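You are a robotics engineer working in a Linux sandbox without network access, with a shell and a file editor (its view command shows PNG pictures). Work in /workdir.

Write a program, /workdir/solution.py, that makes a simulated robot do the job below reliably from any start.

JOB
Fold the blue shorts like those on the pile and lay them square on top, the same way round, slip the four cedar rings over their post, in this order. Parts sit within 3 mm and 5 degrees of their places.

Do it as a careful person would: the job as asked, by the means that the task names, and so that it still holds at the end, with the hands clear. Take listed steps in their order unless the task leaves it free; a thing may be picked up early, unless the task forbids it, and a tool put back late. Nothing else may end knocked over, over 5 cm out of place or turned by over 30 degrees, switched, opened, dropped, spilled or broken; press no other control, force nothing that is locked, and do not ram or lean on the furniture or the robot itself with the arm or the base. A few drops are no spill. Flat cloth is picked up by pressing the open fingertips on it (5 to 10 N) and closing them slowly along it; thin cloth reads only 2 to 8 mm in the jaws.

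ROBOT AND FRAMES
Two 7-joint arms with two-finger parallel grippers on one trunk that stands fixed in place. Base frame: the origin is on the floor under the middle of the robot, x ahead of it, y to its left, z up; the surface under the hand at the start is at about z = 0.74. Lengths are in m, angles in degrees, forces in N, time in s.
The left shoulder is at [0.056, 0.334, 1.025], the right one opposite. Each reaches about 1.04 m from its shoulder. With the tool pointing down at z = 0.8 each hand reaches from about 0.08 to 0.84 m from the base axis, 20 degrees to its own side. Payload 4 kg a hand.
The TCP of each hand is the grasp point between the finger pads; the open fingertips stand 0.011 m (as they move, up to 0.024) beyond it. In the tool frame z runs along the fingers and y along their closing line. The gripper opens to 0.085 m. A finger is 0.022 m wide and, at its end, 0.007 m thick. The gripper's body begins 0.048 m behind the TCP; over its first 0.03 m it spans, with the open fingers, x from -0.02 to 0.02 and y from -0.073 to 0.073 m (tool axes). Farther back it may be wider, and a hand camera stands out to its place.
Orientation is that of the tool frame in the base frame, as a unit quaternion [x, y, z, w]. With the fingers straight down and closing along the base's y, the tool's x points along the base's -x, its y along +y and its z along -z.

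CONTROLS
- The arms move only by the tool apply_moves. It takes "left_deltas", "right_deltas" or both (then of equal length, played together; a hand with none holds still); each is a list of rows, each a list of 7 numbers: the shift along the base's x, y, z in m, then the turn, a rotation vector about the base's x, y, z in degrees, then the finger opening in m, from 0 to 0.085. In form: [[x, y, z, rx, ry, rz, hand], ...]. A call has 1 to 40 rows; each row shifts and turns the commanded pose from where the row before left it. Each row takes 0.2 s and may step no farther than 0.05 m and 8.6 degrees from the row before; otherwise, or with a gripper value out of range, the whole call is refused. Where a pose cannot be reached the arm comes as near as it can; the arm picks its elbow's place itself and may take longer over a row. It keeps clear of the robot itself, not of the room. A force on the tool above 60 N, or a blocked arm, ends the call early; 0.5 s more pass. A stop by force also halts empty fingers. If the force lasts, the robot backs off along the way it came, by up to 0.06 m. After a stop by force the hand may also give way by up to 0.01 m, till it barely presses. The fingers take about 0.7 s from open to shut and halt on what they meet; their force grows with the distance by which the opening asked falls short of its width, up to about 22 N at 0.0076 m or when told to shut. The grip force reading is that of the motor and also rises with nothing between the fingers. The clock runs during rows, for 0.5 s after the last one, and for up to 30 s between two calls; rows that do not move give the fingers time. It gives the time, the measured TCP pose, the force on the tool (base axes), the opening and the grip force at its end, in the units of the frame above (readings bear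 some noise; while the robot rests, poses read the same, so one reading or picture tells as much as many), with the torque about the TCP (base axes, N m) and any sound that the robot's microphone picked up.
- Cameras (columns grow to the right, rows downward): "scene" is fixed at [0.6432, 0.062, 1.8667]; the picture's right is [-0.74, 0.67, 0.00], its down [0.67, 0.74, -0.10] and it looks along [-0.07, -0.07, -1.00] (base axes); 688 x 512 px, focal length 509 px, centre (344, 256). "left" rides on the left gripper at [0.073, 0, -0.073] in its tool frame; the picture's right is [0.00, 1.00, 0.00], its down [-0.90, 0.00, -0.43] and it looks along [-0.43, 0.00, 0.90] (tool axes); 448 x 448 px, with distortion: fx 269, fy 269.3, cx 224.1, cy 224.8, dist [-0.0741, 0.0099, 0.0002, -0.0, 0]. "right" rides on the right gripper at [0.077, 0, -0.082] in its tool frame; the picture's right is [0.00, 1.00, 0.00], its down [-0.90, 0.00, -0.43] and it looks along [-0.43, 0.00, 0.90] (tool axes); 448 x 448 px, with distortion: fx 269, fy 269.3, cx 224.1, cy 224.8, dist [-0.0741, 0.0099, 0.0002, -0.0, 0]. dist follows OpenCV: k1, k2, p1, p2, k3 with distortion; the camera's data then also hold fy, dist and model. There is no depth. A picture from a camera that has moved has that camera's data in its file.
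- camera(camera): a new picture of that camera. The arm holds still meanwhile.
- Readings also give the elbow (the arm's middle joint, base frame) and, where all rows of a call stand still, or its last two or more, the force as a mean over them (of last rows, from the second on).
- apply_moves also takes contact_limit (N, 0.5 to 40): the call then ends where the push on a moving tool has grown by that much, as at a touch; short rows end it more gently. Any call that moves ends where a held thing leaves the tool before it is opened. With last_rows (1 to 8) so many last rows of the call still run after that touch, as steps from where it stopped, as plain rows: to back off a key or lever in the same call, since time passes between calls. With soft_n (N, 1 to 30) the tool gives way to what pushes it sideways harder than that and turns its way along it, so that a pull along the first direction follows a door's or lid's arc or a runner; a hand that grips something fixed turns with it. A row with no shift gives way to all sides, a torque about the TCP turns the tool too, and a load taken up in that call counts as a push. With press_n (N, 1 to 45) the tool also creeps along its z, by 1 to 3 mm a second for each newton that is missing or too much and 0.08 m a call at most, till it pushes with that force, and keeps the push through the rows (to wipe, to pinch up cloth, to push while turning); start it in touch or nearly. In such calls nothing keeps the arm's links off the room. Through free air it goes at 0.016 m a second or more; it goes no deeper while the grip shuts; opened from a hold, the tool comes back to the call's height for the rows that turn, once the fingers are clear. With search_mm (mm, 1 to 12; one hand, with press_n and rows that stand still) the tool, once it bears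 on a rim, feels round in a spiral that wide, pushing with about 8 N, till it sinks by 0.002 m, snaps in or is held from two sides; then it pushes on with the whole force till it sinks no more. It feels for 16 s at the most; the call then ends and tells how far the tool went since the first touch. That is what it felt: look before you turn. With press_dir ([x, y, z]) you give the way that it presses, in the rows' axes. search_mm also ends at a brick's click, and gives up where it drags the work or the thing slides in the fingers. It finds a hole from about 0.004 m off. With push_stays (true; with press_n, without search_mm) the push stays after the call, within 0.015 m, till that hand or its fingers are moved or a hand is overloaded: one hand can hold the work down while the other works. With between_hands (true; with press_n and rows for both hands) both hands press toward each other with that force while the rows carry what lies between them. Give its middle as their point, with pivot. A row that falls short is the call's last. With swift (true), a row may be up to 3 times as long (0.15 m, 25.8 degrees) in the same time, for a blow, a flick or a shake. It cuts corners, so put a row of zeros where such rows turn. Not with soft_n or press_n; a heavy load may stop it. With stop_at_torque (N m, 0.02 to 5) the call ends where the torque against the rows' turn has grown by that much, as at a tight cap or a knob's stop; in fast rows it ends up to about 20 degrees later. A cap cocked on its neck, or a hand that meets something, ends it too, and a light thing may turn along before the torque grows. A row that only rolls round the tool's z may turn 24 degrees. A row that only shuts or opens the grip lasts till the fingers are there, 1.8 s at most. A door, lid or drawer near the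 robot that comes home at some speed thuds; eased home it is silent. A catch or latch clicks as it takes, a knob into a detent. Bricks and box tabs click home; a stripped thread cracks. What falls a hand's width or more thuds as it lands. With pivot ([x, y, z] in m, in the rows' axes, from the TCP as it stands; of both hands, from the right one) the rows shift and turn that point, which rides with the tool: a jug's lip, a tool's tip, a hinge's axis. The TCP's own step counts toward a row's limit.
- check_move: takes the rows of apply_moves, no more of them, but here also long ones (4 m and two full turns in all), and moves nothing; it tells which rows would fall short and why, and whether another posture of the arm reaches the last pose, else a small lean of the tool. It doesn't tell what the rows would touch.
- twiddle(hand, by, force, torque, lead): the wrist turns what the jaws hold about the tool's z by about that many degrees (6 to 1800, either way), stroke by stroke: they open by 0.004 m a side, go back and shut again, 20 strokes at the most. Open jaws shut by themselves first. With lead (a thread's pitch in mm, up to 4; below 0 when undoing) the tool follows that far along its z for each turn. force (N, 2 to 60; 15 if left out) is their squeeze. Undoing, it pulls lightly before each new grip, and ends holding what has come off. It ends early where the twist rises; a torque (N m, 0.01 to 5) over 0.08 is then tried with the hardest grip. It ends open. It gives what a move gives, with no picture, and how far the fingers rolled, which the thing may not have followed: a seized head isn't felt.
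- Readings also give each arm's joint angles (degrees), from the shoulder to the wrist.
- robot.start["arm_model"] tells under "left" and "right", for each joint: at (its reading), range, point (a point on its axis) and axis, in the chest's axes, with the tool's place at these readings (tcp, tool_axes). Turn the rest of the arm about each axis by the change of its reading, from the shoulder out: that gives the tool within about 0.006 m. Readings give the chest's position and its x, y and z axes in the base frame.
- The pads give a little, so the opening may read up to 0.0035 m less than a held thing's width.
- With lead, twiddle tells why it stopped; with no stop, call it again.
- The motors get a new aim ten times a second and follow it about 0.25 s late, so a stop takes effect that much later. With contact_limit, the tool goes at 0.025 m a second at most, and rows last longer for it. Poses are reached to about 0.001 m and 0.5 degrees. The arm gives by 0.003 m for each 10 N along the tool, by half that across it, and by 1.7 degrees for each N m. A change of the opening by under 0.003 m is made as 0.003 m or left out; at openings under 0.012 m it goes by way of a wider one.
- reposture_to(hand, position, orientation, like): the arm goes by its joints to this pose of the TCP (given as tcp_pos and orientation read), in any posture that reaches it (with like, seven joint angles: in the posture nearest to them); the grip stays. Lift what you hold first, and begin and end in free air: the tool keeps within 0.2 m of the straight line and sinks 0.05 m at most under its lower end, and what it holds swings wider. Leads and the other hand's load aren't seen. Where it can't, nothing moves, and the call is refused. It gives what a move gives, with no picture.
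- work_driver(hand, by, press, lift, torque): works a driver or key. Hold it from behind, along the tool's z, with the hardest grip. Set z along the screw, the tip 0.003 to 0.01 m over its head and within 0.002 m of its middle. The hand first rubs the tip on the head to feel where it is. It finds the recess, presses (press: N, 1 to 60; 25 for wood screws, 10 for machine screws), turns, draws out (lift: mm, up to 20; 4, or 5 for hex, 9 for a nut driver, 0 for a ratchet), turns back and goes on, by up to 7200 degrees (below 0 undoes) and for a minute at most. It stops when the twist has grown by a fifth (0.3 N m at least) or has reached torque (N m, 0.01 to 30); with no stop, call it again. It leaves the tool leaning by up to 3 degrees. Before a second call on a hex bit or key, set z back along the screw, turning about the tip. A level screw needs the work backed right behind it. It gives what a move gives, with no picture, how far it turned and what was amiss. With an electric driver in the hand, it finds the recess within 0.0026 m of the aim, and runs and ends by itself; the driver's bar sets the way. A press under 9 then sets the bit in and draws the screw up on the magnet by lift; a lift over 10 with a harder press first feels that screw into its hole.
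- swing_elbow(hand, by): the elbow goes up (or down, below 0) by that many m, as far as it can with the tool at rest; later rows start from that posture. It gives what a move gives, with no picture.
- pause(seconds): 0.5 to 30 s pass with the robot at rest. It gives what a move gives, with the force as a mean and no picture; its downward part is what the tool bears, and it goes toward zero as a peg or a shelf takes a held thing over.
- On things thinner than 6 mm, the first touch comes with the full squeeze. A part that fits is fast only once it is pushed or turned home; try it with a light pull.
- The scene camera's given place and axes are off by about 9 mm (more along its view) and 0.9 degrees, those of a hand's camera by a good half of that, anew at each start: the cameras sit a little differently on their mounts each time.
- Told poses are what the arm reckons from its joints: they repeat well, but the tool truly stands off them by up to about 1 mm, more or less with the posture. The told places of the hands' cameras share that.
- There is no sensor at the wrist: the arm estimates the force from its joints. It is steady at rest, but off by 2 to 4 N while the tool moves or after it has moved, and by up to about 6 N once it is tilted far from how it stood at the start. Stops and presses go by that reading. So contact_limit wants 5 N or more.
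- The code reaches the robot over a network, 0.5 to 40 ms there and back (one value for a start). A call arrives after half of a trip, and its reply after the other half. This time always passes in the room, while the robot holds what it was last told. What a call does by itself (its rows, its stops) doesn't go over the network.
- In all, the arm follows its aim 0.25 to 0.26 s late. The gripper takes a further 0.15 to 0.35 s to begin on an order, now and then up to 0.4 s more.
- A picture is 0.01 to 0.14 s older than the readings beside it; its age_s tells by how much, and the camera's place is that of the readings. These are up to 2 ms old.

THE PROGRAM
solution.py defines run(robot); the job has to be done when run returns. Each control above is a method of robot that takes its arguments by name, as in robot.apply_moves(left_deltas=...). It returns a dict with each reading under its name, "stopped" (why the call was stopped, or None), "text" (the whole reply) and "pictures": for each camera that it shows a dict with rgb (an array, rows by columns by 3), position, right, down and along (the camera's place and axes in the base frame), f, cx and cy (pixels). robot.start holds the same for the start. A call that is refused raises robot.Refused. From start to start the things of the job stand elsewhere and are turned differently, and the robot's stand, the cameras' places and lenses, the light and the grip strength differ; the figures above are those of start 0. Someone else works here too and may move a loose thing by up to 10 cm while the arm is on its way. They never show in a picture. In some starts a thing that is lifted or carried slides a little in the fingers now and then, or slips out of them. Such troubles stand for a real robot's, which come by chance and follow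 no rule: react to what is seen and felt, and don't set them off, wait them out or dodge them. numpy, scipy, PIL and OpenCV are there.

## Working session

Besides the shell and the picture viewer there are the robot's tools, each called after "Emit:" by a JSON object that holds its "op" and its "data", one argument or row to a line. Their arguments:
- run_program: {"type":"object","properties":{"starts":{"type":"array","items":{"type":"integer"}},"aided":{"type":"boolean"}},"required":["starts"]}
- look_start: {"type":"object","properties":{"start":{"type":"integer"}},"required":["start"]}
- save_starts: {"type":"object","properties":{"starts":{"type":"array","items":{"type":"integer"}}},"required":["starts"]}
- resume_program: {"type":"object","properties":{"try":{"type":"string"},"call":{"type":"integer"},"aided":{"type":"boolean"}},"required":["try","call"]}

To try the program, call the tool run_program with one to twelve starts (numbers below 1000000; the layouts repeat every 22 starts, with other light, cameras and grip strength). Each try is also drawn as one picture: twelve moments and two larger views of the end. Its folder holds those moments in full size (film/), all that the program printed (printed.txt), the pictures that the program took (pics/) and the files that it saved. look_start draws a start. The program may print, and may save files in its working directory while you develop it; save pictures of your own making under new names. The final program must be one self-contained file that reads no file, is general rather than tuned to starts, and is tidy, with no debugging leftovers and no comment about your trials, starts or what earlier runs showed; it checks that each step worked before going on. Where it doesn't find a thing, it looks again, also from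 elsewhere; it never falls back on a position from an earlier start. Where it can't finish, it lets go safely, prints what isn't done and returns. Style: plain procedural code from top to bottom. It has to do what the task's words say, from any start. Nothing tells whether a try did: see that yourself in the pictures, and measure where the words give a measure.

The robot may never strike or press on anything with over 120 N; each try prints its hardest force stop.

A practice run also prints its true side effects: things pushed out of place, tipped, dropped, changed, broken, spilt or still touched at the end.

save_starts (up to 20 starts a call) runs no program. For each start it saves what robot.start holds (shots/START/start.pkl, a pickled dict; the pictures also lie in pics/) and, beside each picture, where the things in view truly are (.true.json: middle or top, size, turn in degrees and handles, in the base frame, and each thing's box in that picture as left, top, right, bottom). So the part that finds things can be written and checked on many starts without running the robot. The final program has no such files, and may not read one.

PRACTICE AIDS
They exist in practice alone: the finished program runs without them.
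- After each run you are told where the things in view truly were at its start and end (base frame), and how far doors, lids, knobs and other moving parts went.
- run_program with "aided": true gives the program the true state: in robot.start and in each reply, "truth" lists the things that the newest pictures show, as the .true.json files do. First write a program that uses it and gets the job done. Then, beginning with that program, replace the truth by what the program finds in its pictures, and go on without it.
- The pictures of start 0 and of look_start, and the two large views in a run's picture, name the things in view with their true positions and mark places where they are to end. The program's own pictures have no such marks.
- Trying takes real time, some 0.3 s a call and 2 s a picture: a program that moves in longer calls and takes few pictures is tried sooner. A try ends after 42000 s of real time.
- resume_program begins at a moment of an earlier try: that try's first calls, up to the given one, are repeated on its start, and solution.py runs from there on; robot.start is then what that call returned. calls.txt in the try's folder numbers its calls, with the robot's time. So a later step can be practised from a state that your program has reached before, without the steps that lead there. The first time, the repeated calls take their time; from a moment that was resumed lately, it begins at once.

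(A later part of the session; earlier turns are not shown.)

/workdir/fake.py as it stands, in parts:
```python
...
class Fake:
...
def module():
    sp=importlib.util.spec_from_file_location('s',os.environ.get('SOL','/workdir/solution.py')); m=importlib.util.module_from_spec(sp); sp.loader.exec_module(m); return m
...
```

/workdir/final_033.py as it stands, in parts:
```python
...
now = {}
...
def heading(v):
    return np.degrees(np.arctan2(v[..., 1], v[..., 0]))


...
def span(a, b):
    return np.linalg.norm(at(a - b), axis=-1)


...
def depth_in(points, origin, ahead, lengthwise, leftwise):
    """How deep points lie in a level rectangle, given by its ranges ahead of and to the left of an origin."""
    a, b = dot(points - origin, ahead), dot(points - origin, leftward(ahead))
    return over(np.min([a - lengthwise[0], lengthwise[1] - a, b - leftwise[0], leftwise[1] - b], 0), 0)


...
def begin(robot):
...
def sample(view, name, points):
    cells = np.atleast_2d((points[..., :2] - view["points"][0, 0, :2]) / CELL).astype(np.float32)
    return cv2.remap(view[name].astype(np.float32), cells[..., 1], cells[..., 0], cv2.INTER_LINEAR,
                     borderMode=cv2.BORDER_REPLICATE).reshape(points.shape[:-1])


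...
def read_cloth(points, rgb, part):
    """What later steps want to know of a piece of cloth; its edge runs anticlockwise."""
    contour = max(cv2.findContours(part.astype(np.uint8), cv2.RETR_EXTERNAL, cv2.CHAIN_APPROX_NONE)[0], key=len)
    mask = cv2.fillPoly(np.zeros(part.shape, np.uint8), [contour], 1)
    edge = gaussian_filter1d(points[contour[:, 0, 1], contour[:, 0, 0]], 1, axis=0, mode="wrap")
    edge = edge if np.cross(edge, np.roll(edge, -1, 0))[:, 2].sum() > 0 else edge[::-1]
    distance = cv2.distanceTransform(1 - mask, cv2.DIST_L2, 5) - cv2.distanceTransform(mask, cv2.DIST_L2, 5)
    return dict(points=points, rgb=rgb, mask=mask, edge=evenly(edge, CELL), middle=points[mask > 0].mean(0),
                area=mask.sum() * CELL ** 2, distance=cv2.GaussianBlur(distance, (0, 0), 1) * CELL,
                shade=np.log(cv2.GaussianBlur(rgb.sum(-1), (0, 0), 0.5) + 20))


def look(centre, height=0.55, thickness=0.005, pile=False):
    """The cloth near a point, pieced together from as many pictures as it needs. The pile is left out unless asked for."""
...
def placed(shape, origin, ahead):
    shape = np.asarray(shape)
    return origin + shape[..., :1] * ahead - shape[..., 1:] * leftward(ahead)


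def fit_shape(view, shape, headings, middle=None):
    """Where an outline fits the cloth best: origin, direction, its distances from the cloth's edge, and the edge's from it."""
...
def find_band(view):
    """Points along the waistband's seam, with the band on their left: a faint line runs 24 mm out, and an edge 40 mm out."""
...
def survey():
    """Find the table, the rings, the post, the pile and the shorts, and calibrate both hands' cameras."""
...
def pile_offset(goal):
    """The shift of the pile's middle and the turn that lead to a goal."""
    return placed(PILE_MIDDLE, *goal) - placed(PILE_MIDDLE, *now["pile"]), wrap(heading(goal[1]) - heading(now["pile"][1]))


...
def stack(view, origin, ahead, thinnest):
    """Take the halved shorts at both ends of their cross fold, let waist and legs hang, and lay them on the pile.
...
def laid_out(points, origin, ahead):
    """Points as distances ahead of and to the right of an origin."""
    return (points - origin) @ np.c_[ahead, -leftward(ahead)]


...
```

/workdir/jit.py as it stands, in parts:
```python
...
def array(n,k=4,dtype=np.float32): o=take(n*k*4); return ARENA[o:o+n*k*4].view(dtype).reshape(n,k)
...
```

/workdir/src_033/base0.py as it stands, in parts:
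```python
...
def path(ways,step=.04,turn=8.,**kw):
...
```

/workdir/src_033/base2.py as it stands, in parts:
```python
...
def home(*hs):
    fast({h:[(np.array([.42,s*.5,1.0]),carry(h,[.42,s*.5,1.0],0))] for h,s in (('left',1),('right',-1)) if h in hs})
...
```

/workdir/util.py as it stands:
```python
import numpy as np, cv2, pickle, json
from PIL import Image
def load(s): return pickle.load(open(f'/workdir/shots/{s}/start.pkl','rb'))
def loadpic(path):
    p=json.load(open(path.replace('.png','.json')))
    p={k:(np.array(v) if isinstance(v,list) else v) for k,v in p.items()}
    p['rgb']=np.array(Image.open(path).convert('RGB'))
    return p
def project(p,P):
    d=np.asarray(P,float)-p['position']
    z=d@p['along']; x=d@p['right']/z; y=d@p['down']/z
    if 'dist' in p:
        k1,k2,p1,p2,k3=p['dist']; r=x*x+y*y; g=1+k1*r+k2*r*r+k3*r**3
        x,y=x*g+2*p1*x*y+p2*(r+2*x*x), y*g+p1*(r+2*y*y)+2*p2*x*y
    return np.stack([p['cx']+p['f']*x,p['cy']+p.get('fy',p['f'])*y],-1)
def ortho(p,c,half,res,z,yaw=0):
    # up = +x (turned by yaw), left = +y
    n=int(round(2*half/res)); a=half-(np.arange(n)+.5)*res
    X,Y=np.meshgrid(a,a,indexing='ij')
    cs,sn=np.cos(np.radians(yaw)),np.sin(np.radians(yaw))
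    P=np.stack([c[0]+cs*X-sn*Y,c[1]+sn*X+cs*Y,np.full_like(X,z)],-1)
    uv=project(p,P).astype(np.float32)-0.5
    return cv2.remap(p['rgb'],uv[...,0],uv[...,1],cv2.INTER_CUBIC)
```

View /workdir/runs/033_start5041/film.png

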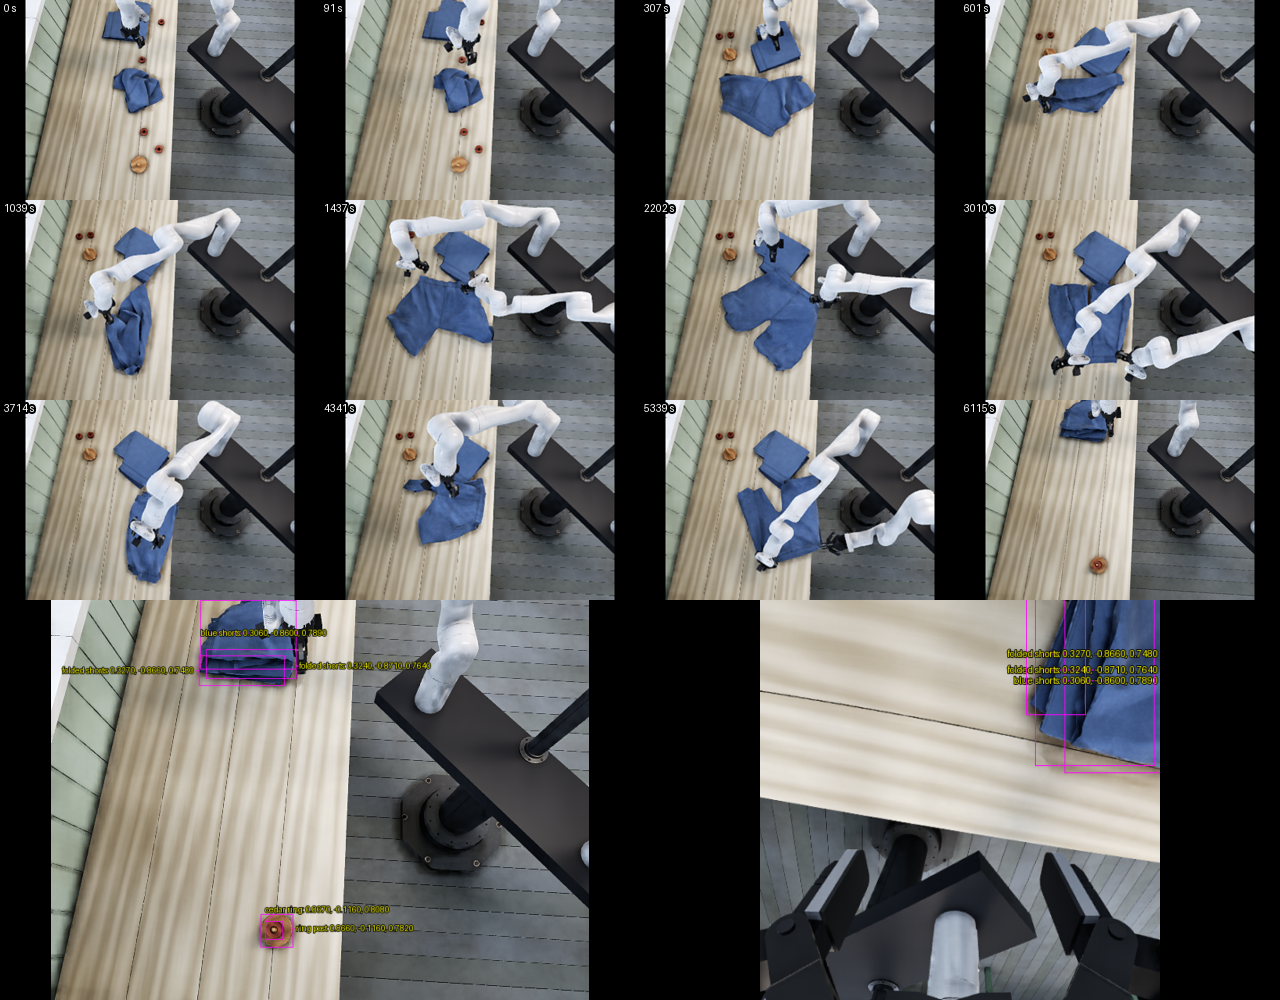

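```bash
cd /workdir; export OMP_NUM_THREADS=1; sed -n '/def loadpic/,/^def /p' util.py | head -12; cat runs/033_start5038/pics/$(ls runs/033_start5038/pics | grep json | tail -1); echo; cat > fin.py <<'E'
# replay the survey of a tidy run for the camera mounts, then measure the last stack from the run's own pictures
import os,sys,glob,pickle,cv2,numpy as np
os.environ['SOL']='/workdir/final_033.py'
from fake import module,Fake
from util import loadpic
from multiprocessing import Pool
def job(d):
    st=int(d.split('start')[-1]); m=module(); F=sorted(glob.glob(d+'/pics/*.png'),key=lambda f:int(os.path.basename(f).split('_')[0])); cam=lambda f:f.split('_')[-1][:-4]
    first=[f for f in F if os.path.basename(f).startswith('000_')]; F=[f for f in F if f not in first]; r=Fake(st%22); r.start=dict(r.start,pictures={cam(f):loadpic(f) for f in first}); it=iter(F)
    def camera(camera):
        f=next(it); assert cam(f)==camera,(f,camera); return {'pictures':{camera:loadpic(f)}}
    r.camera=camera; m.begin(r); assert m.survey(); home=m.now['pile']
    def pic(f): return dict(loadpic(f),camera=cam(f),gap=m.OPEN)
    def aim(f):
        p=pic(f); ray=np.cos(.262)*np.array(p['along'])-np.sin(.262)*np.array(p['down']); return p['position']+ray*(m.TABLE-p['position'][2])/ray[2],p['position'][2]-m.TABLE
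    tail=F[-60:]; A=[aim(f) for f in tail]
    pickle.dump(dict(now={k:m.now[k] for k in('mount','table','pile')},tail=tail,aims=A),open(f'/tmp/fin{st}.pkl','wb'))
    mid=m.placed(m.PILE_MIDDLE,*home)
    return f'{st} home {mid[:2].round(3)} {m.heading(home[1]):.0f} :: '+' '.join(f"{os.path.basename(f).split('_')[0]}({a[0]:.2f},{a[1]:.2f})" for f,(a,h) in zip(tail,A) if abs(h-.5)<.008)
if __name__=='__main__':
    with Pool(2) as p: print(*p.map(job,sorted(glob.glob('runs/033_*')),1),sep='\n')
E
time timeout 560 python fin.py
```

```text
def loadpic(path):
    p=json.load(open(path.replace('.png','.json')))
    p={k:(np.array(v) if isinstance(v,list) else v) for k,v in p.items()}
    p['rgb']=np.array(Image.open(path).convert('RGB'))
    return p
def project(p,P):
{"position": [0.6274, -0.5723, 1.2624], "right": [-0.003, -1.0, -0.0007], "down": [-0.9659, 0.0028, 0.2588], "along": [-0.2588, 0.0014, -0.9659], "f": 269.0, "cx": 224.1, "cy": 224.8, "fy": 269.3, "dist": [-0.0741, 0.0099, 0.0002, -0.0, 0], "model": "radial", "age_s": 0.047}
5036 home [ 0.409 -0.809] -46 :: 1608(0.42,-0.60) 1627(0.42,-0.60) 1634(0.42,-0.73) 1641(0.39,-0.80) 1648(0.41,-0.82)
5037 home [ 0.709 -0.327] -2 :: 1057(0.71,-0.33) 1077(0.71,-0.33) 1079(0.55,-0.23) 1086(0.71,-0.35) 1093(0.71,-0.33)
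5038 home [ 0.782 -0.422] -12 :: 124(0.58,-0.42) 194(0.59,-0.42) 216(0.59,-0.42) 223(0.76,-0.41) 231(0.78,-0.42) 238(0.78,-0.42)
5039 home [ 0.858 -0.522] -22 :: 537(0.67,-0.49) 557(0.67,-0.49) 640(0.67,-0.48) 659(0.67,-0.49) 667(0.80,-0.50) 674(0.86,-0.52) 681(0.86,-0.52)
5040 home [0.882 0.446] 23 :: 782(0.85,0.22) 802(0.85,0.22) 945(0.85,0.22) 960(0.85,0.22) 979(0.85,0.22) 986(0.87,0.36) 993(0.87,0.45) 1000(0.88,0.45) 1007(0.89,0.45)
5041 home [ 0.33  -0.861] -47 :: 2141(0.46,-0.61) 2160(0.45,-0.62) 2167(0.41,-0.76) 2174(0.34,-0.86) 2176(0.35,-0.67) 2183(0.33,-0.86)
5042 home [ 0.728 -0.076] 7 :: 115(0.73,-0.19) 185(0.73,-0.19) 206(0.73,-0.18) 213(0.73,-0.08) 221(0.72,-0.07)
5043 home [ 0.783 -0.348] 19 :: 539(0.80,-0.38) 541(0.63,-0.26) 562(0.80,-0.38) 564(0.64,-0.26) 571(0.78,-0.35) 573(0.62,-0.23)
5044 home [ 0.817 -0.342] 14 :: 230(0.82,-0.34) 251(0.82,-0.34) 394(0.82,-0.34) 415(0.82,-0.34) 423(0.81,-0.30) 430(0.82,-0.34) 437(0.82,-0.34)
5045 home [0.847 0.323] 22 :: 936(0.82,0.21) 956(0.83,0.21) 963(0.85,0.32) 970(0.85,0.32) 977(0.85,0.35) 984(0.84,0.32) 991(0.84,0.33) 998(0.85,0.33) 1005(0.85,0.33) 1012(0.85,0.32)
5046 home [ 0.731 -0.446] 9 :: 2081(0.73,-0.44) 2100(0.73,-0.45) 2107(0.73,-0.42) 2114(0.73,-0.45) 2121(0.73,-0.45)
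5047 home [ 0.817 -0.499] -17 :: 175(0.64,-0.36) 246(0.64,-0.37) 267(0.64,-0.37) 274(0.78,-0.45) 282(0.79,-0.50) 289(0.81,-0.51) 296(0.81,-0.50) 304(0.82,-0.50)
real	0m31.415s
user	0m52.934s
sys	0m2.318s
```

```bash
cd /workdir; export OMP_NUM_THREADS=1; cat > fin2.py <<'E'
import os,sys,glob,pickle,cv2,numpy as np
os.environ['SOL']='/workdir/final_033.py'
from fake import module,Fake
from util import loadpic
from multiprocessing import Pool
K={5036:(1608,1627,1648),5037:(1057,1077,1093),5038:(194,216,238),5039:(640,659,681),5040:(960,979,1007),5041:(2141,2160,2183),5042:(185,206,221),5043:(539,562,571),5044:(394,415,437),5045:(936,956,1012),5046:(2081,2100,2121),5047:(246,267,304)}
T={5036:[[0.392,-0.943],[0.329,-0.909],[0.467,-0.953],[0.446,-0.935],[0.568,-0.84]],5037:[[0.767,-0.45],[0.774,-0.442],[0.836,-0.358],[0.815,-0.4],[0.821,-0.24]],5038:[[0.822,-0.573],[0.807,-0.56],[0.883,-0.492],[0.896,-0.484],[0.923,-0.324]],
5039:[[0.893,-0.638],[0.868,-0.658],[0.942,-0.612],[0.928,-0.625],[1.001,-0.489]],5040:[[1.016,0.414],[0.969,0.337],[1.005,0.429],[1.002,0.469],[0.98,0.583]],5041:[[0.228,-0.937],[0.334,-0.993],[0.304,-0.97],[0.408,-0.988],[0.481,-0.923]],
5042:[[0.836,-0.171],[0.796,-0.185],[0.87,-0.097],[0.848,-0.112],[0.856,0.061]],5043:[[0.89,-0.421],[0.874,-0.448],[0.913,-0.372],[0.854,-0.364],[0.853,-0.248]],5044:[[0.925,-0.438],[0.894,-0.429],[0.943,-0.362],[0.944,-0.367],[0.91,-0.217]],
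5045:[[0.961,0.262],[0.937,0.23],[0.982,0.291],[0.976,0.307],[0.951,0.418]],5046:[[0.835,-0.55],[0.759,-0.548],[0.855,-0.481],[0.841,-0.465],[0.817,-0.326]],5047:[[0.851,-0.645],[0.827,-0.646],[0.9,-0.586],[0.914,-0.587],[0.963,-0.449]]}
def job(st):
    m=module(); D=pickle.load(open(f'/tmp/fin{st}.pkl','rb')); m.begin(Fake(st%22)); m.now.update(D['now']); home=m.now['pile']; N=[int(os.path.basename(f).split('_')[0]) for f in D['tail']]
    def view(k,th):
        i=N.index(k); it=iter(D['tail'][i:]); m.glance=lambda *a:(lambda f:dict(loadpic(f),camera=f.split('_')[-1][:-4],gap=m.OPEN))(next(it))
        return m.look(D['aims'][i][0],.5,th,pile=True)
    b,j,e=K[st]; bare=view(b,.028); pose=min((m.fit_shape(bare,m.PILE,[h]) for h in range(0,360,30)),key=lambda f:np.hstack(f[2:]).mean())[:2]; v=view(j,.042)
    E=m.laid_out(v['edge'],*pose); B=m.laid_out(bare['edge'],*pose); box=lambda E:np.round(1000*np.r_[-E[:,0].min(),E[:,0].max()-.26,-E[:,1].min(),E[:,1].max()-.294]).astype(int)
    band=m.laid_out(m.find_band(v),*pose); sl=np.hypot(*np.gradient(cv2.GaussianBlur(v['shade'],(0,0),1.5))); cr=sl[m.depth_in(v['points'],*pose,(.03,.2),(-.19,-.05))>0].mean()
    out=np.c_[-E,E-(.26,.294)].max(1); score=max(np.minimum(out/.0155,m.sample(bare,'distance',v['edge'])/.007).max(),cr/.02,abs(.22-band[:,0].mean()-.01)/.018)
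    last=view(e,.042); end=m.fit_shape(last,E,m.heading(home[1])+np.array([-10,0,10]),m.placed(m.PILE_MIDDLE,*home))[:2]; m.now['pile']=end; sh,ro=m.pile_offset(home)
    C=m.laid_out(np.c_[np.array(T[st]),np.full(5,.74)],*end); c=np.round(C*1000).astype(int).tolist()
    txt=f"{st} score {score:.2f} seen n/f/l/r {box(E)} bare {box(B)} crease {cr:.3f} band {1000*(band[:,0].mean()-.22):.0f} | pile off {1000*m.span(sh,0):.0f}mm {ro:.0f}deg | hems {c[:2]} waist {c[2:4]} neck {c[4]}"
    S=950; X=np.arange(.32,-.06,-1/S); Y=np.arange(-.05,.35,1/S); P=m.placed(np.stack(np.broadcast_arrays(X[:,None],Y[None,:]),-1),*end)
    im=np.dstack([m.sample(dict(points=last['points'],c=last['rgb'][...,k]),'c',P) for k in (2,1,0)]); im=np.clip(im*150/np.median(im[100:260,120:260,0]),0,255).astype(np.uint8).copy()
    px=lambda p:np.round(np.c_[(p[:,1]+.05)*S,(.32-p[:,0])*S]).astype(np.int32)
    cv2.polylines(im,[px(np.array([(0,0),(.26,0),(.26,.294),(0,.294)]))],True,(0,0,255),1)
    for p,col in zip(px(C),[(0,255,0)]*2+[(0,255,255)]*2+[(255,255,255)]): cv2.circle(im,tuple(p.tolist()),3,col,1)
    cv2.putText(im,str(st),(2,16),0,.6,(0,0,0),2,cv2.LINE_AA); return txt,im
if __name__=='__main__':
    with Pool(2) as p: R=p.map(job,K,1)
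    print(*[r[0] for r in R],sep='\n'); ims=[r[1] for r in R]; cv2.imwrite('v/a.png',np.vstack([np.hstack(ims[k:k+4]) for k in range(0,12,4)]))
E
time timeout 560 python fin2.py
```

```text
5036 score 0.86 seen n/f/l/r [13 12  5 -1] bare [ 7 17 10  4] crease 0.014 band 5 | pile off 11mm -3deg | hems [[201, 244], [132, 263]] waist [[263, 200], [235, 202]] neck [258, 49]
5037 score 0.86 seen n/f/l/r [ 6  7 13 -1] bare [4 8 6 3] crease 0.013 band -9 | pile off 5mm 1deg | hems [[193, 260], [199, 251]] waist [[257, 164], [238, 207]] neck [236, 47]
5038 score 0.69 seen n/f/l/r [10  4  2 -1] bare [6 9 7 4] crease 0.014 band -17 | pile off 5mm -1deg | hems [[202, 288], [184, 278]] waist [[245, 196], [256, 185]] neck [249, 23]
5039 score 0.82 seen n/f/l/r [10 12  2  0] bare [8 7 7 5] crease 0.014 band 5 | pile off 3mm 0deg | hems [[205, 239], [190, 267]] waist [[241, 197], [233, 214]] neck [249, 61]
5040 score 0.74 seen n/f/l/r [ 4 10  9  2] bare [5 3 4 5] crease 0.015 band -7 | pile off 5mm 2deg | hems [[236, 227], [164, 282]] waist [[231, 209], [243, 171]] neck [265, 57]
5041 score 1.22 seen n/f/l/r [11 29  9  0] bare [ 7 24 14  4] crease 0.012 band -0 | pile off 6mm -0deg | hems [[111, 265], [224, 227]] waist [[187, 233], [271, 169]] neck [274, 72]
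5042 score 0.91 seen n/f/l/r [ 2 14  3 -1] bare [6 9 7 4] crease 0.017 band 3 | pile off 4mm -0deg | hems [[226, 255], [185, 264]] waist [[269, 186], [245, 198]] neck [275, 27]
5043 score 0.84 seen n/f/l/r [10  1 38 -2] bare [ 7  6 39  3] crease 0.017 band -1 | pile off 4mm 0deg | hems [[207, 252], [183, 273]] waist [[244, 213], [191, 187]] neck [227, 76]
5044 score 0.80 seen n/f/l/r [12  9  3 -2] bare [ 6 15  7  4] crease 0.011 band -7 | pile off 4mm -1deg | hems [[207, 270], [180, 254]] waist [[245, 202], [244, 207]] neck [252, 53]
5045 score 0.83 seen n/f/l/r [ 4 11 12  1] bare [ 6  4 17  5] crease 0.017 band -2 | pile off 2mm 0deg | hems [[210, 246], [176, 266]] waist [[240, 227], [240, 209]] neck [258, 97]
5046 score 0.78 seen n/f/l/r [12  1  7  0] bare [ 7  6 12  5] crease 0.015 band -9 | pile off 2mm -1deg | hems [[213, 265], [138, 250]] waist [[245, 201], [234, 183]] neck [236, 42]
5047 score 0.73 seen n/f/l/r [11  4  1  0] bare [6 7 6 4] crease 0.015 band -17 | pile off 3mm 0deg | hems [[205, 274], [183, 282]] waist [[235, 203], [248, 200]] neck [254, 54]
real	0m9.264s
user	0m16.634s
sys	0m0.593s
```

View /workdir/v/a.png

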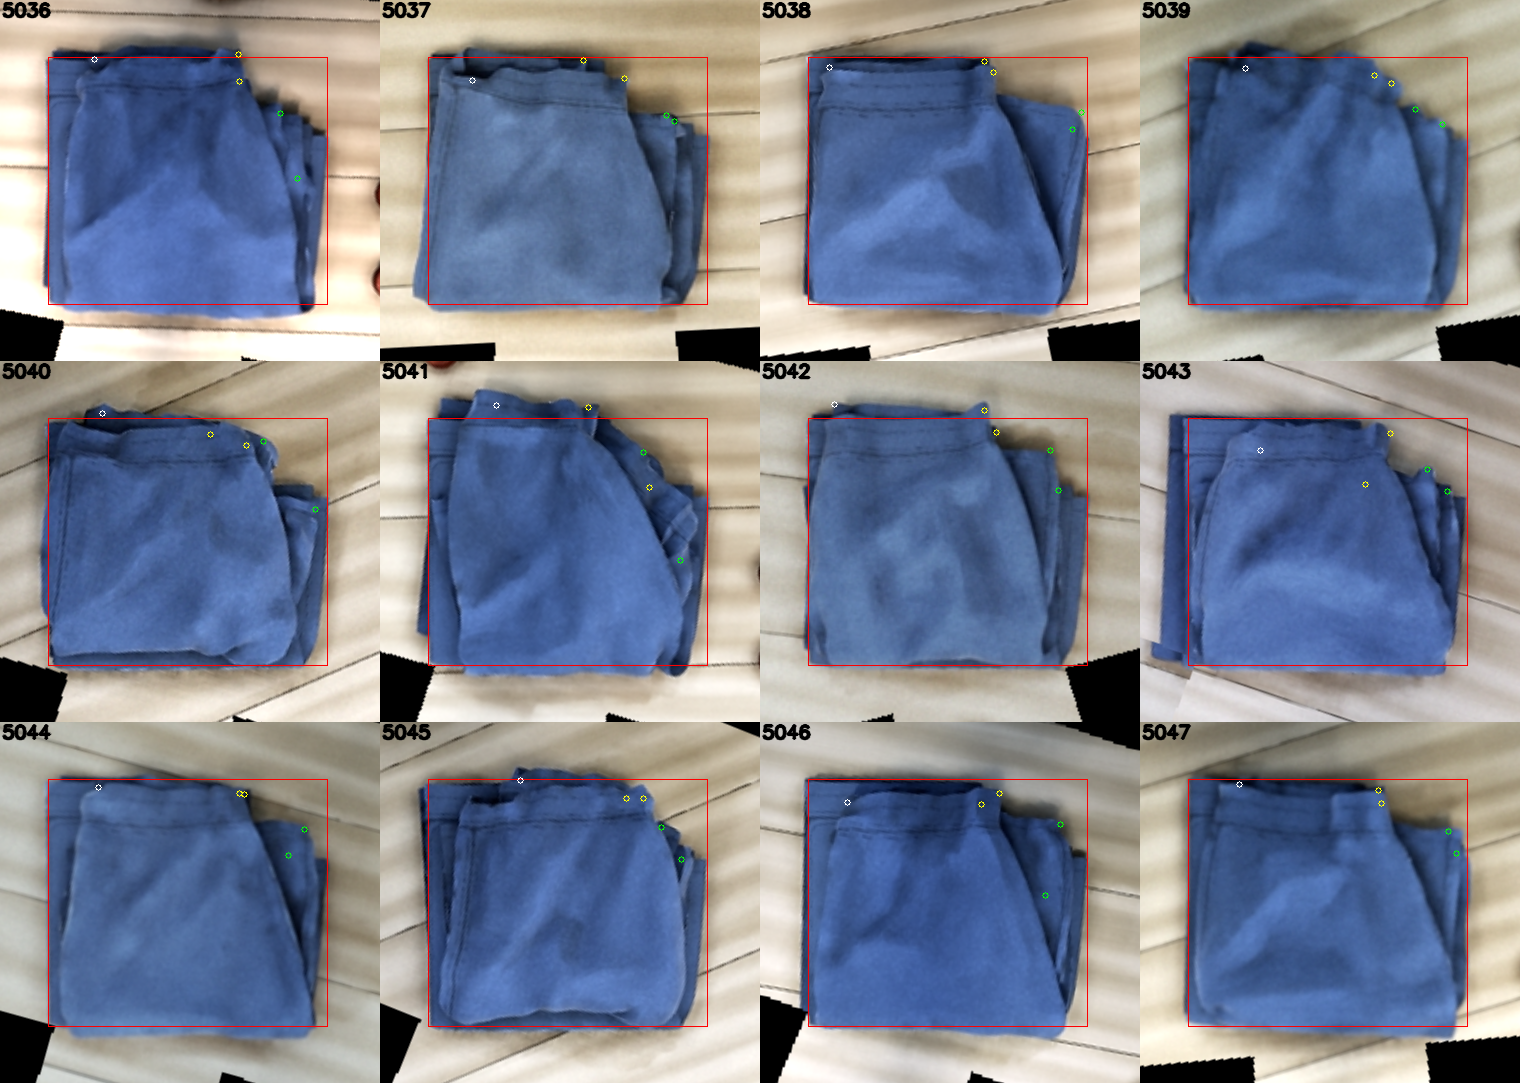

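```bash
cd /workdir; export OMP_NUM_THREADS=1; python - <<'E'
import json,glob
for f in sorted(glob.glob('shots/0/pics/*.true.json')):
    for t in json.load(open(f))['things']:
        if 'folded' in t['name']: print(t)
    J=json.load(open(f)); print({k:v for k,v in J.items() if k!='things'})
E
python - <<'E'
import re
s=open('fin2.py').read()
a=s.index("    S=950;"); b=s.index("if __name__")
s=s[:a]+'''    S=1500; X=np.arange(.3,-.03,-1/S); ims=[]
    for Y in (np.arange(-.045,.06,1/S),np.arange(.22,.315,1/S)):
        for vv,pp in ((bare,pose),(v,pose)):
            sh=vv['shade']; g=np.clip(150+(sh-cv2.GaussianBlur(sh,(0,0),4))*330+(sh-np.median(sh[vv['mask']>0]))*110,0,255); g[vv['mask']==0]=245; vv['g']=g
            if vv is bare: continue
            P=m.placed(np.stack(np.broadcast_arrays(X[:,None],Y[None,:]),-1),*pp); im=cv2.cvtColor(m.sample(vv,'g',P).astype(np.uint8),cv2.COLOR_GRAY2BGR)
            for y,col in ((0,(0,0,255)),(.025,(0,160,0)),(.269,(0,160,0)),(.294,(0,0,255))):
                x=int(round((y-Y[0])*S))
                if 0<=x<len(Y): im[::4,x]=col
            for p in C:
                cv2.circle(im,(int((p[1]-Y[0])*S),int((.3-p[0])*S)),3,(255,0,0),1)
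            ims.append(im)
    im=np.hstack([ims[0],ims[0][:,:3]*0+255,ims[1],ims[0][:,:5]*0]); cv2.putText(im,str(st),(2,16),0,.6,(200,0,0),2,cv2.LINE_AA); return txt,im
if __name__=='__main__':
    with Pool(2) as p: R=p.map(job,K,1)
    ims=[r[1] for r in R]; cv2.imwrite('v/a.png',np.vstack([np.hstack(ims[k:k+6]) for k in range(0,12,6)]))
'''
open('fin3.py','w').write(s)
E
python fin3.py
```

```text
{'time_s': 0.0}
{'time_s': 0.0}
{'time_s': 0.0}
```

View /workdir/v/a.png

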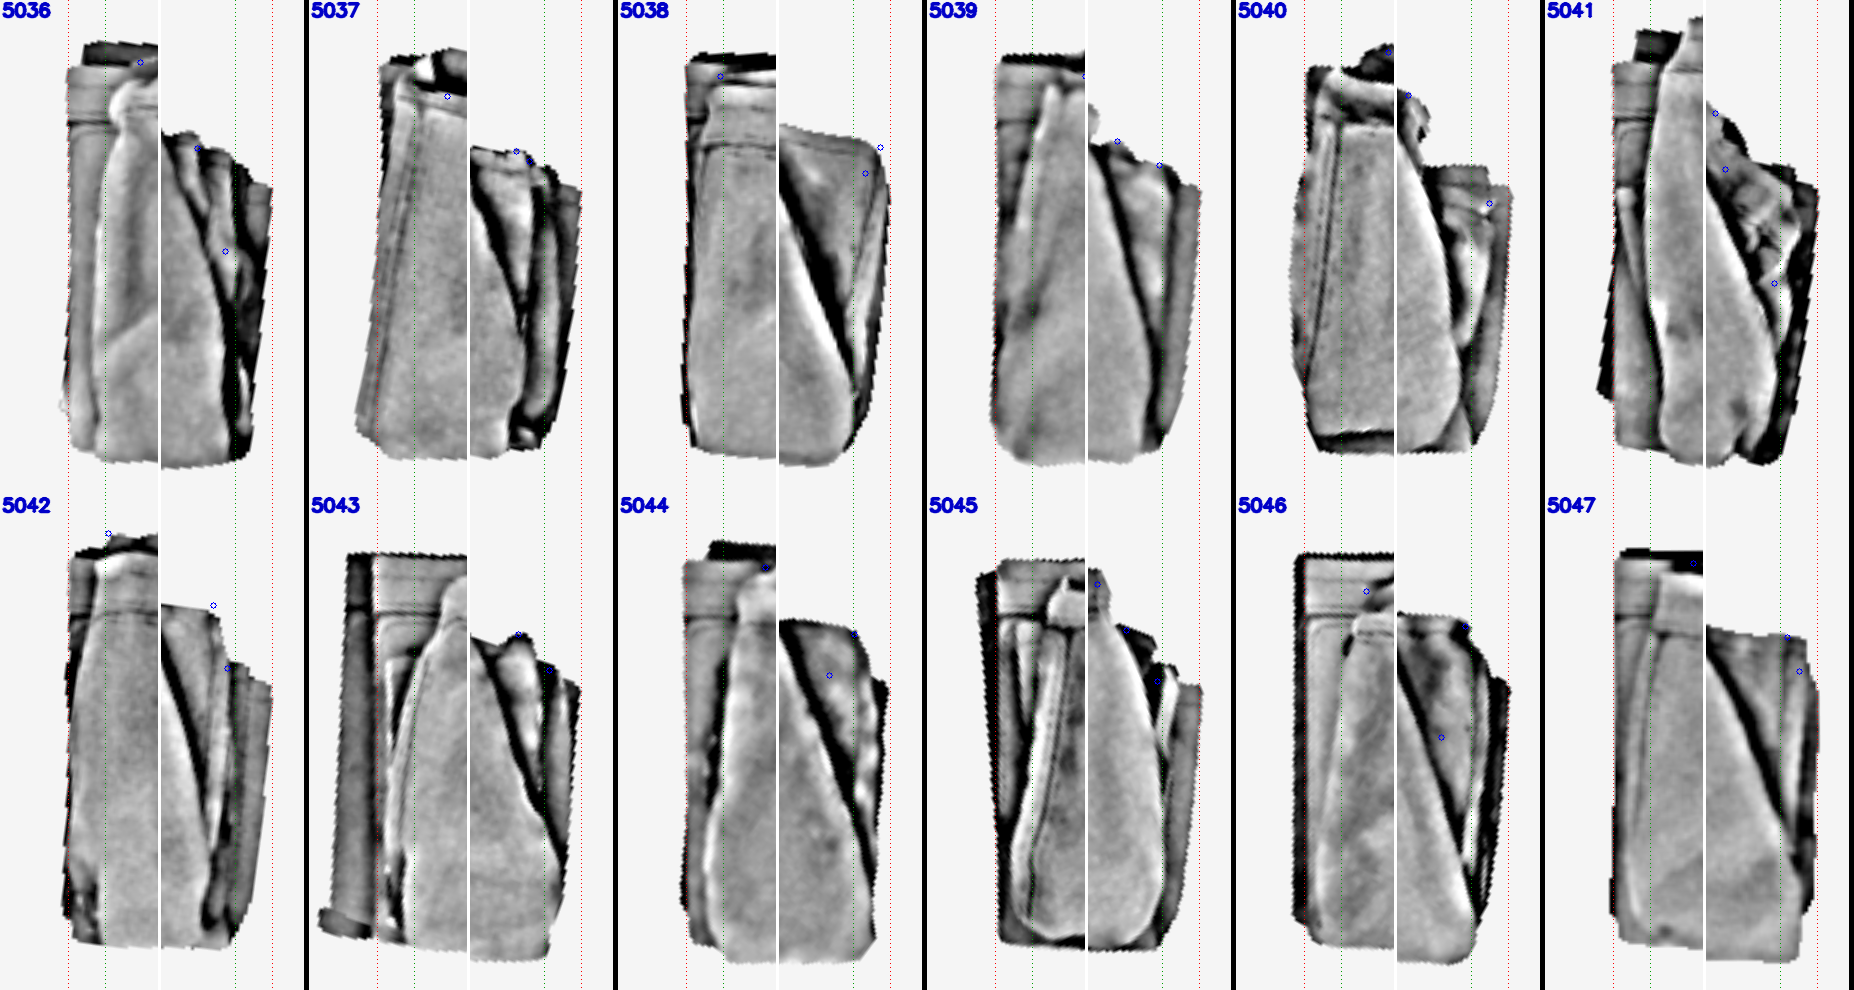

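```bash
cd /workdir; export OMP_NUM_THREADS=1; python - <<'E'
import json,glob,pickle
n=0
for f in sorted(glob.glob('shots/*/pics/*.true.json')):
    for t in json.load(open(f))['things']:
        if 'folded' in t['name'] and n<6: print(f,t); n+=1
for f in sorted(glob.glob('runs/031_start6059/s0*.pkl'))[-1:]:
    for t in pickle.load(open(f,'rb'))['truth']: print(t)
E
```

```text
shots/16/pics/000_left.true.json {'name': 'folded shorts', 'centre': [0.723, -0.429, 0.764], 'size': [0.317, 0.278, 0.016], 'yaw': -69.0, 'tilt': 0, 'foot_top_z': [0.756, 0.772], 'box': [-12, 270, 44, 345]}
shots/16/pics/000_left.true.json {'name': 'folded shorts', 'centre': [0.71, -0.419, 0.748], 'size': [0.317, 0.278, 0.016], 'yaw': -72.0, 'tilt': 0, 'foot_top_z': [0.737, 0.758], 'box': [-12, 254, 52, 334]}
shots/16/pics/000_right.true.json {'name': 'folded shorts', 'centre': [0.723, -0.429, 0.764], 'size': [0.317, 0.278, 0.016], 'yaw': -69.0, 'tilt': 0, 'foot_top_z': [0.756, 0.772], 'box': [29, 227, 247, 373]}
shots/16/pics/000_right.true.json {'name': 'folded shorts', 'centre': [0.71, -0.419, 0.748], 'size': [0.317, 0.278, 0.016], 'yaw': -72.0, 'tilt': 0, 'foot_top_z': [0.737, 0.758], 'box': [41, 227, 249, 347]}
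shots/16/pics/000_scene.true.json {'name': 'folded shorts', 'centre': [0.723, -0.429, 0.764], 'size': [0.317, 0.278, 0.016], 'yaw': -69.0, 'tilt': 0, 'foot_top_z': [0.756, 0.772], 'box': [127, 256, 259, 378]}
shots/16/pics/000_scene.true.json {'name': 'folded shorts', 'centre': [0.71, -0.419, 0.748], 'size': [0.317, 0.278, 0.016], 'yaw': -72.0, 'tilt': 0, 'foot_top_z': [0.737, 0.758], 'box': [156, 275, 264, 383]}
{'name': 'blue shorts', 'centre': [0.642, -0.461, 0.784], 'corners': [[0.497, -0.374, 0.793], [0.575, -0.618, 0.773], [0.771, -0.562, 0.77], [0.743, -0.316, 0.792]], 'top_z': 0.828, 'own_corners': [[0.775, -0.556, 0.781], [0.738, -0.579, 0.784], [0.776, -0.464, 0.823], [0.788, -0.475, 0.791]], 'lies_open': 0.28, 'neck': [0.743, -0.316, 0.792]}
{'name': 'ring post', 'centre': [0.757, 0.649, 0.782], 'size': [0.084, 0.084, 0.085], 'yaw': -142.0, 'tilt': 0, 'foot_top_z': [0.74, 0.825]}
{'name': 'cedar ring', 'centre': [0.677, -0.731, 0.747], 'size': [0.042, 0.042, 0.015], 'yaw': 158.0, 'tilt': 0, 'foot_top_z': [0.74, 0.755]}
{'name': 'cedar ring', 'centre': [0.639, 0.669, 0.747], 'size': [0.042, 0.042, 0.015], 'yaw': -106.0, 'tilt': 0, 'foot_top_z': [0.74, 0.755]}
{'name': 'cedar ring', 'centre': [0.598, -0.77, 0.747], 'size': [0.042, 0.042, 0.015], 'yaw': 25.0, 'tilt': 0, 'foot_top_z': [0.74, 0.755]}
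{'name': 'cedar ring', 'centre': [0.539, 0.63, 0.747], 'size': [0.042, 0.042, 0.015], 'yaw': 175.0, 'tilt': 0, 'foot_top_z': [0.74, 0.755]}
{'name': 'folded shorts', 'centre': [0.66, -0.475, 0.764], 'size': [0.317, 0.278, 0.016], 'yaw': -73.0, 'tilt': 0, 'foot_top_z': [0.756, 0.772]}
{'name': 'folded shorts', 'centre': [0.651, -0.467, 0.748], 'size': [0.317, 0.278, 0.016], 'yaw': -76.0, 'tilt': 0, 'foot_top_z': [0.737, 0.758]}
```

View /workdir/runs/033_start5042/film.png

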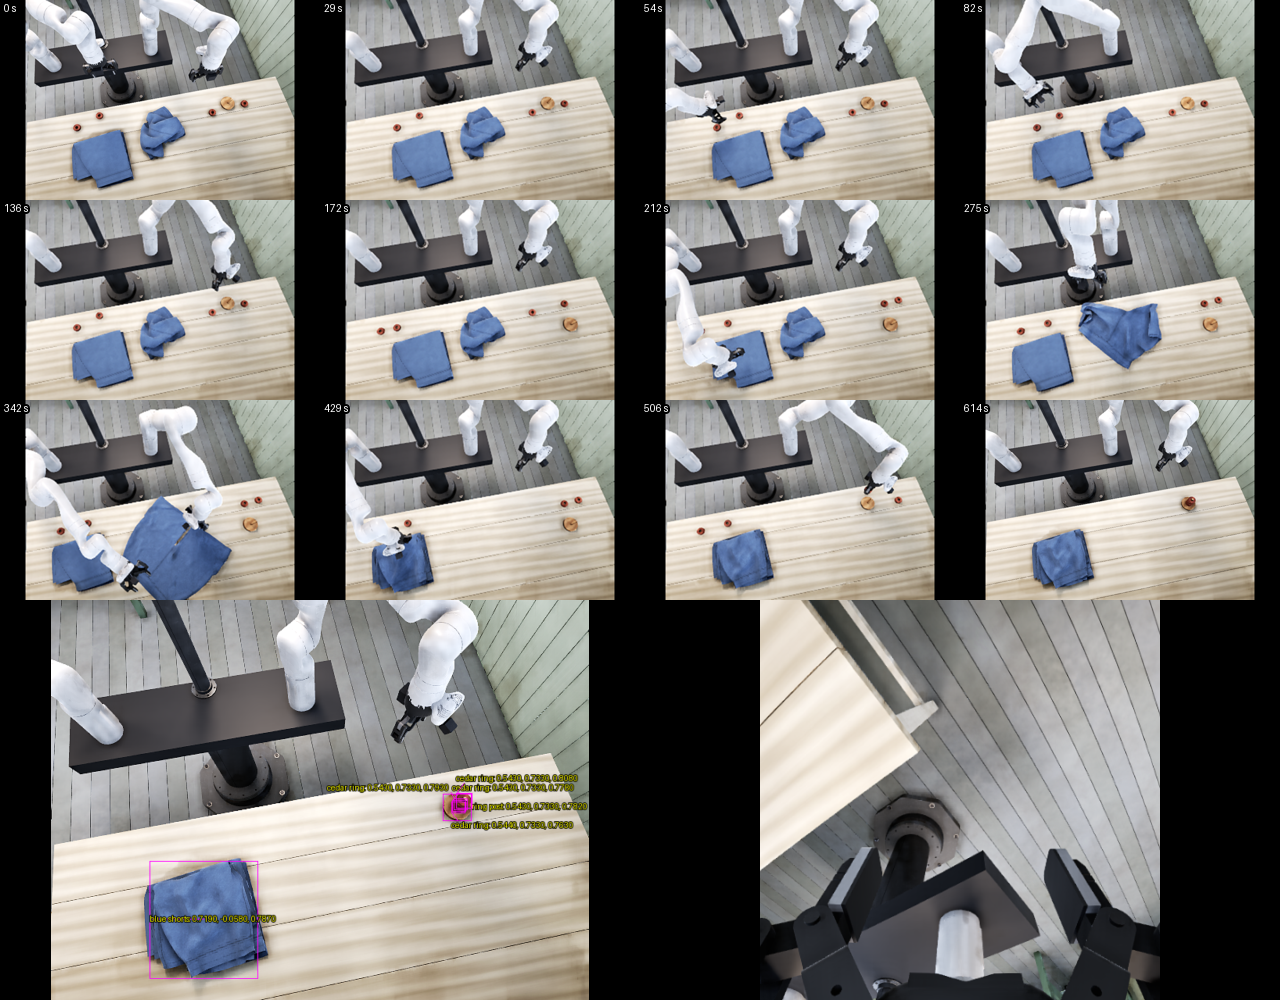

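```bash
cd /workdir; cmp solution.py final_033.py && echo same; python3 -m py_compile solution.py && echo compiles; wc -l solution.py; grep -nE "open\(|pickle|truth|imwrite|np\.save|np\.load|\.save\(" solution.py | head -20; ls -dt */ | head
```

```text
same
compiles
1931 solution.py
__pycache__/
runs/
src_033/
src/
src_031/
cache/
v/
src_030/
src_028/
src_027/
```

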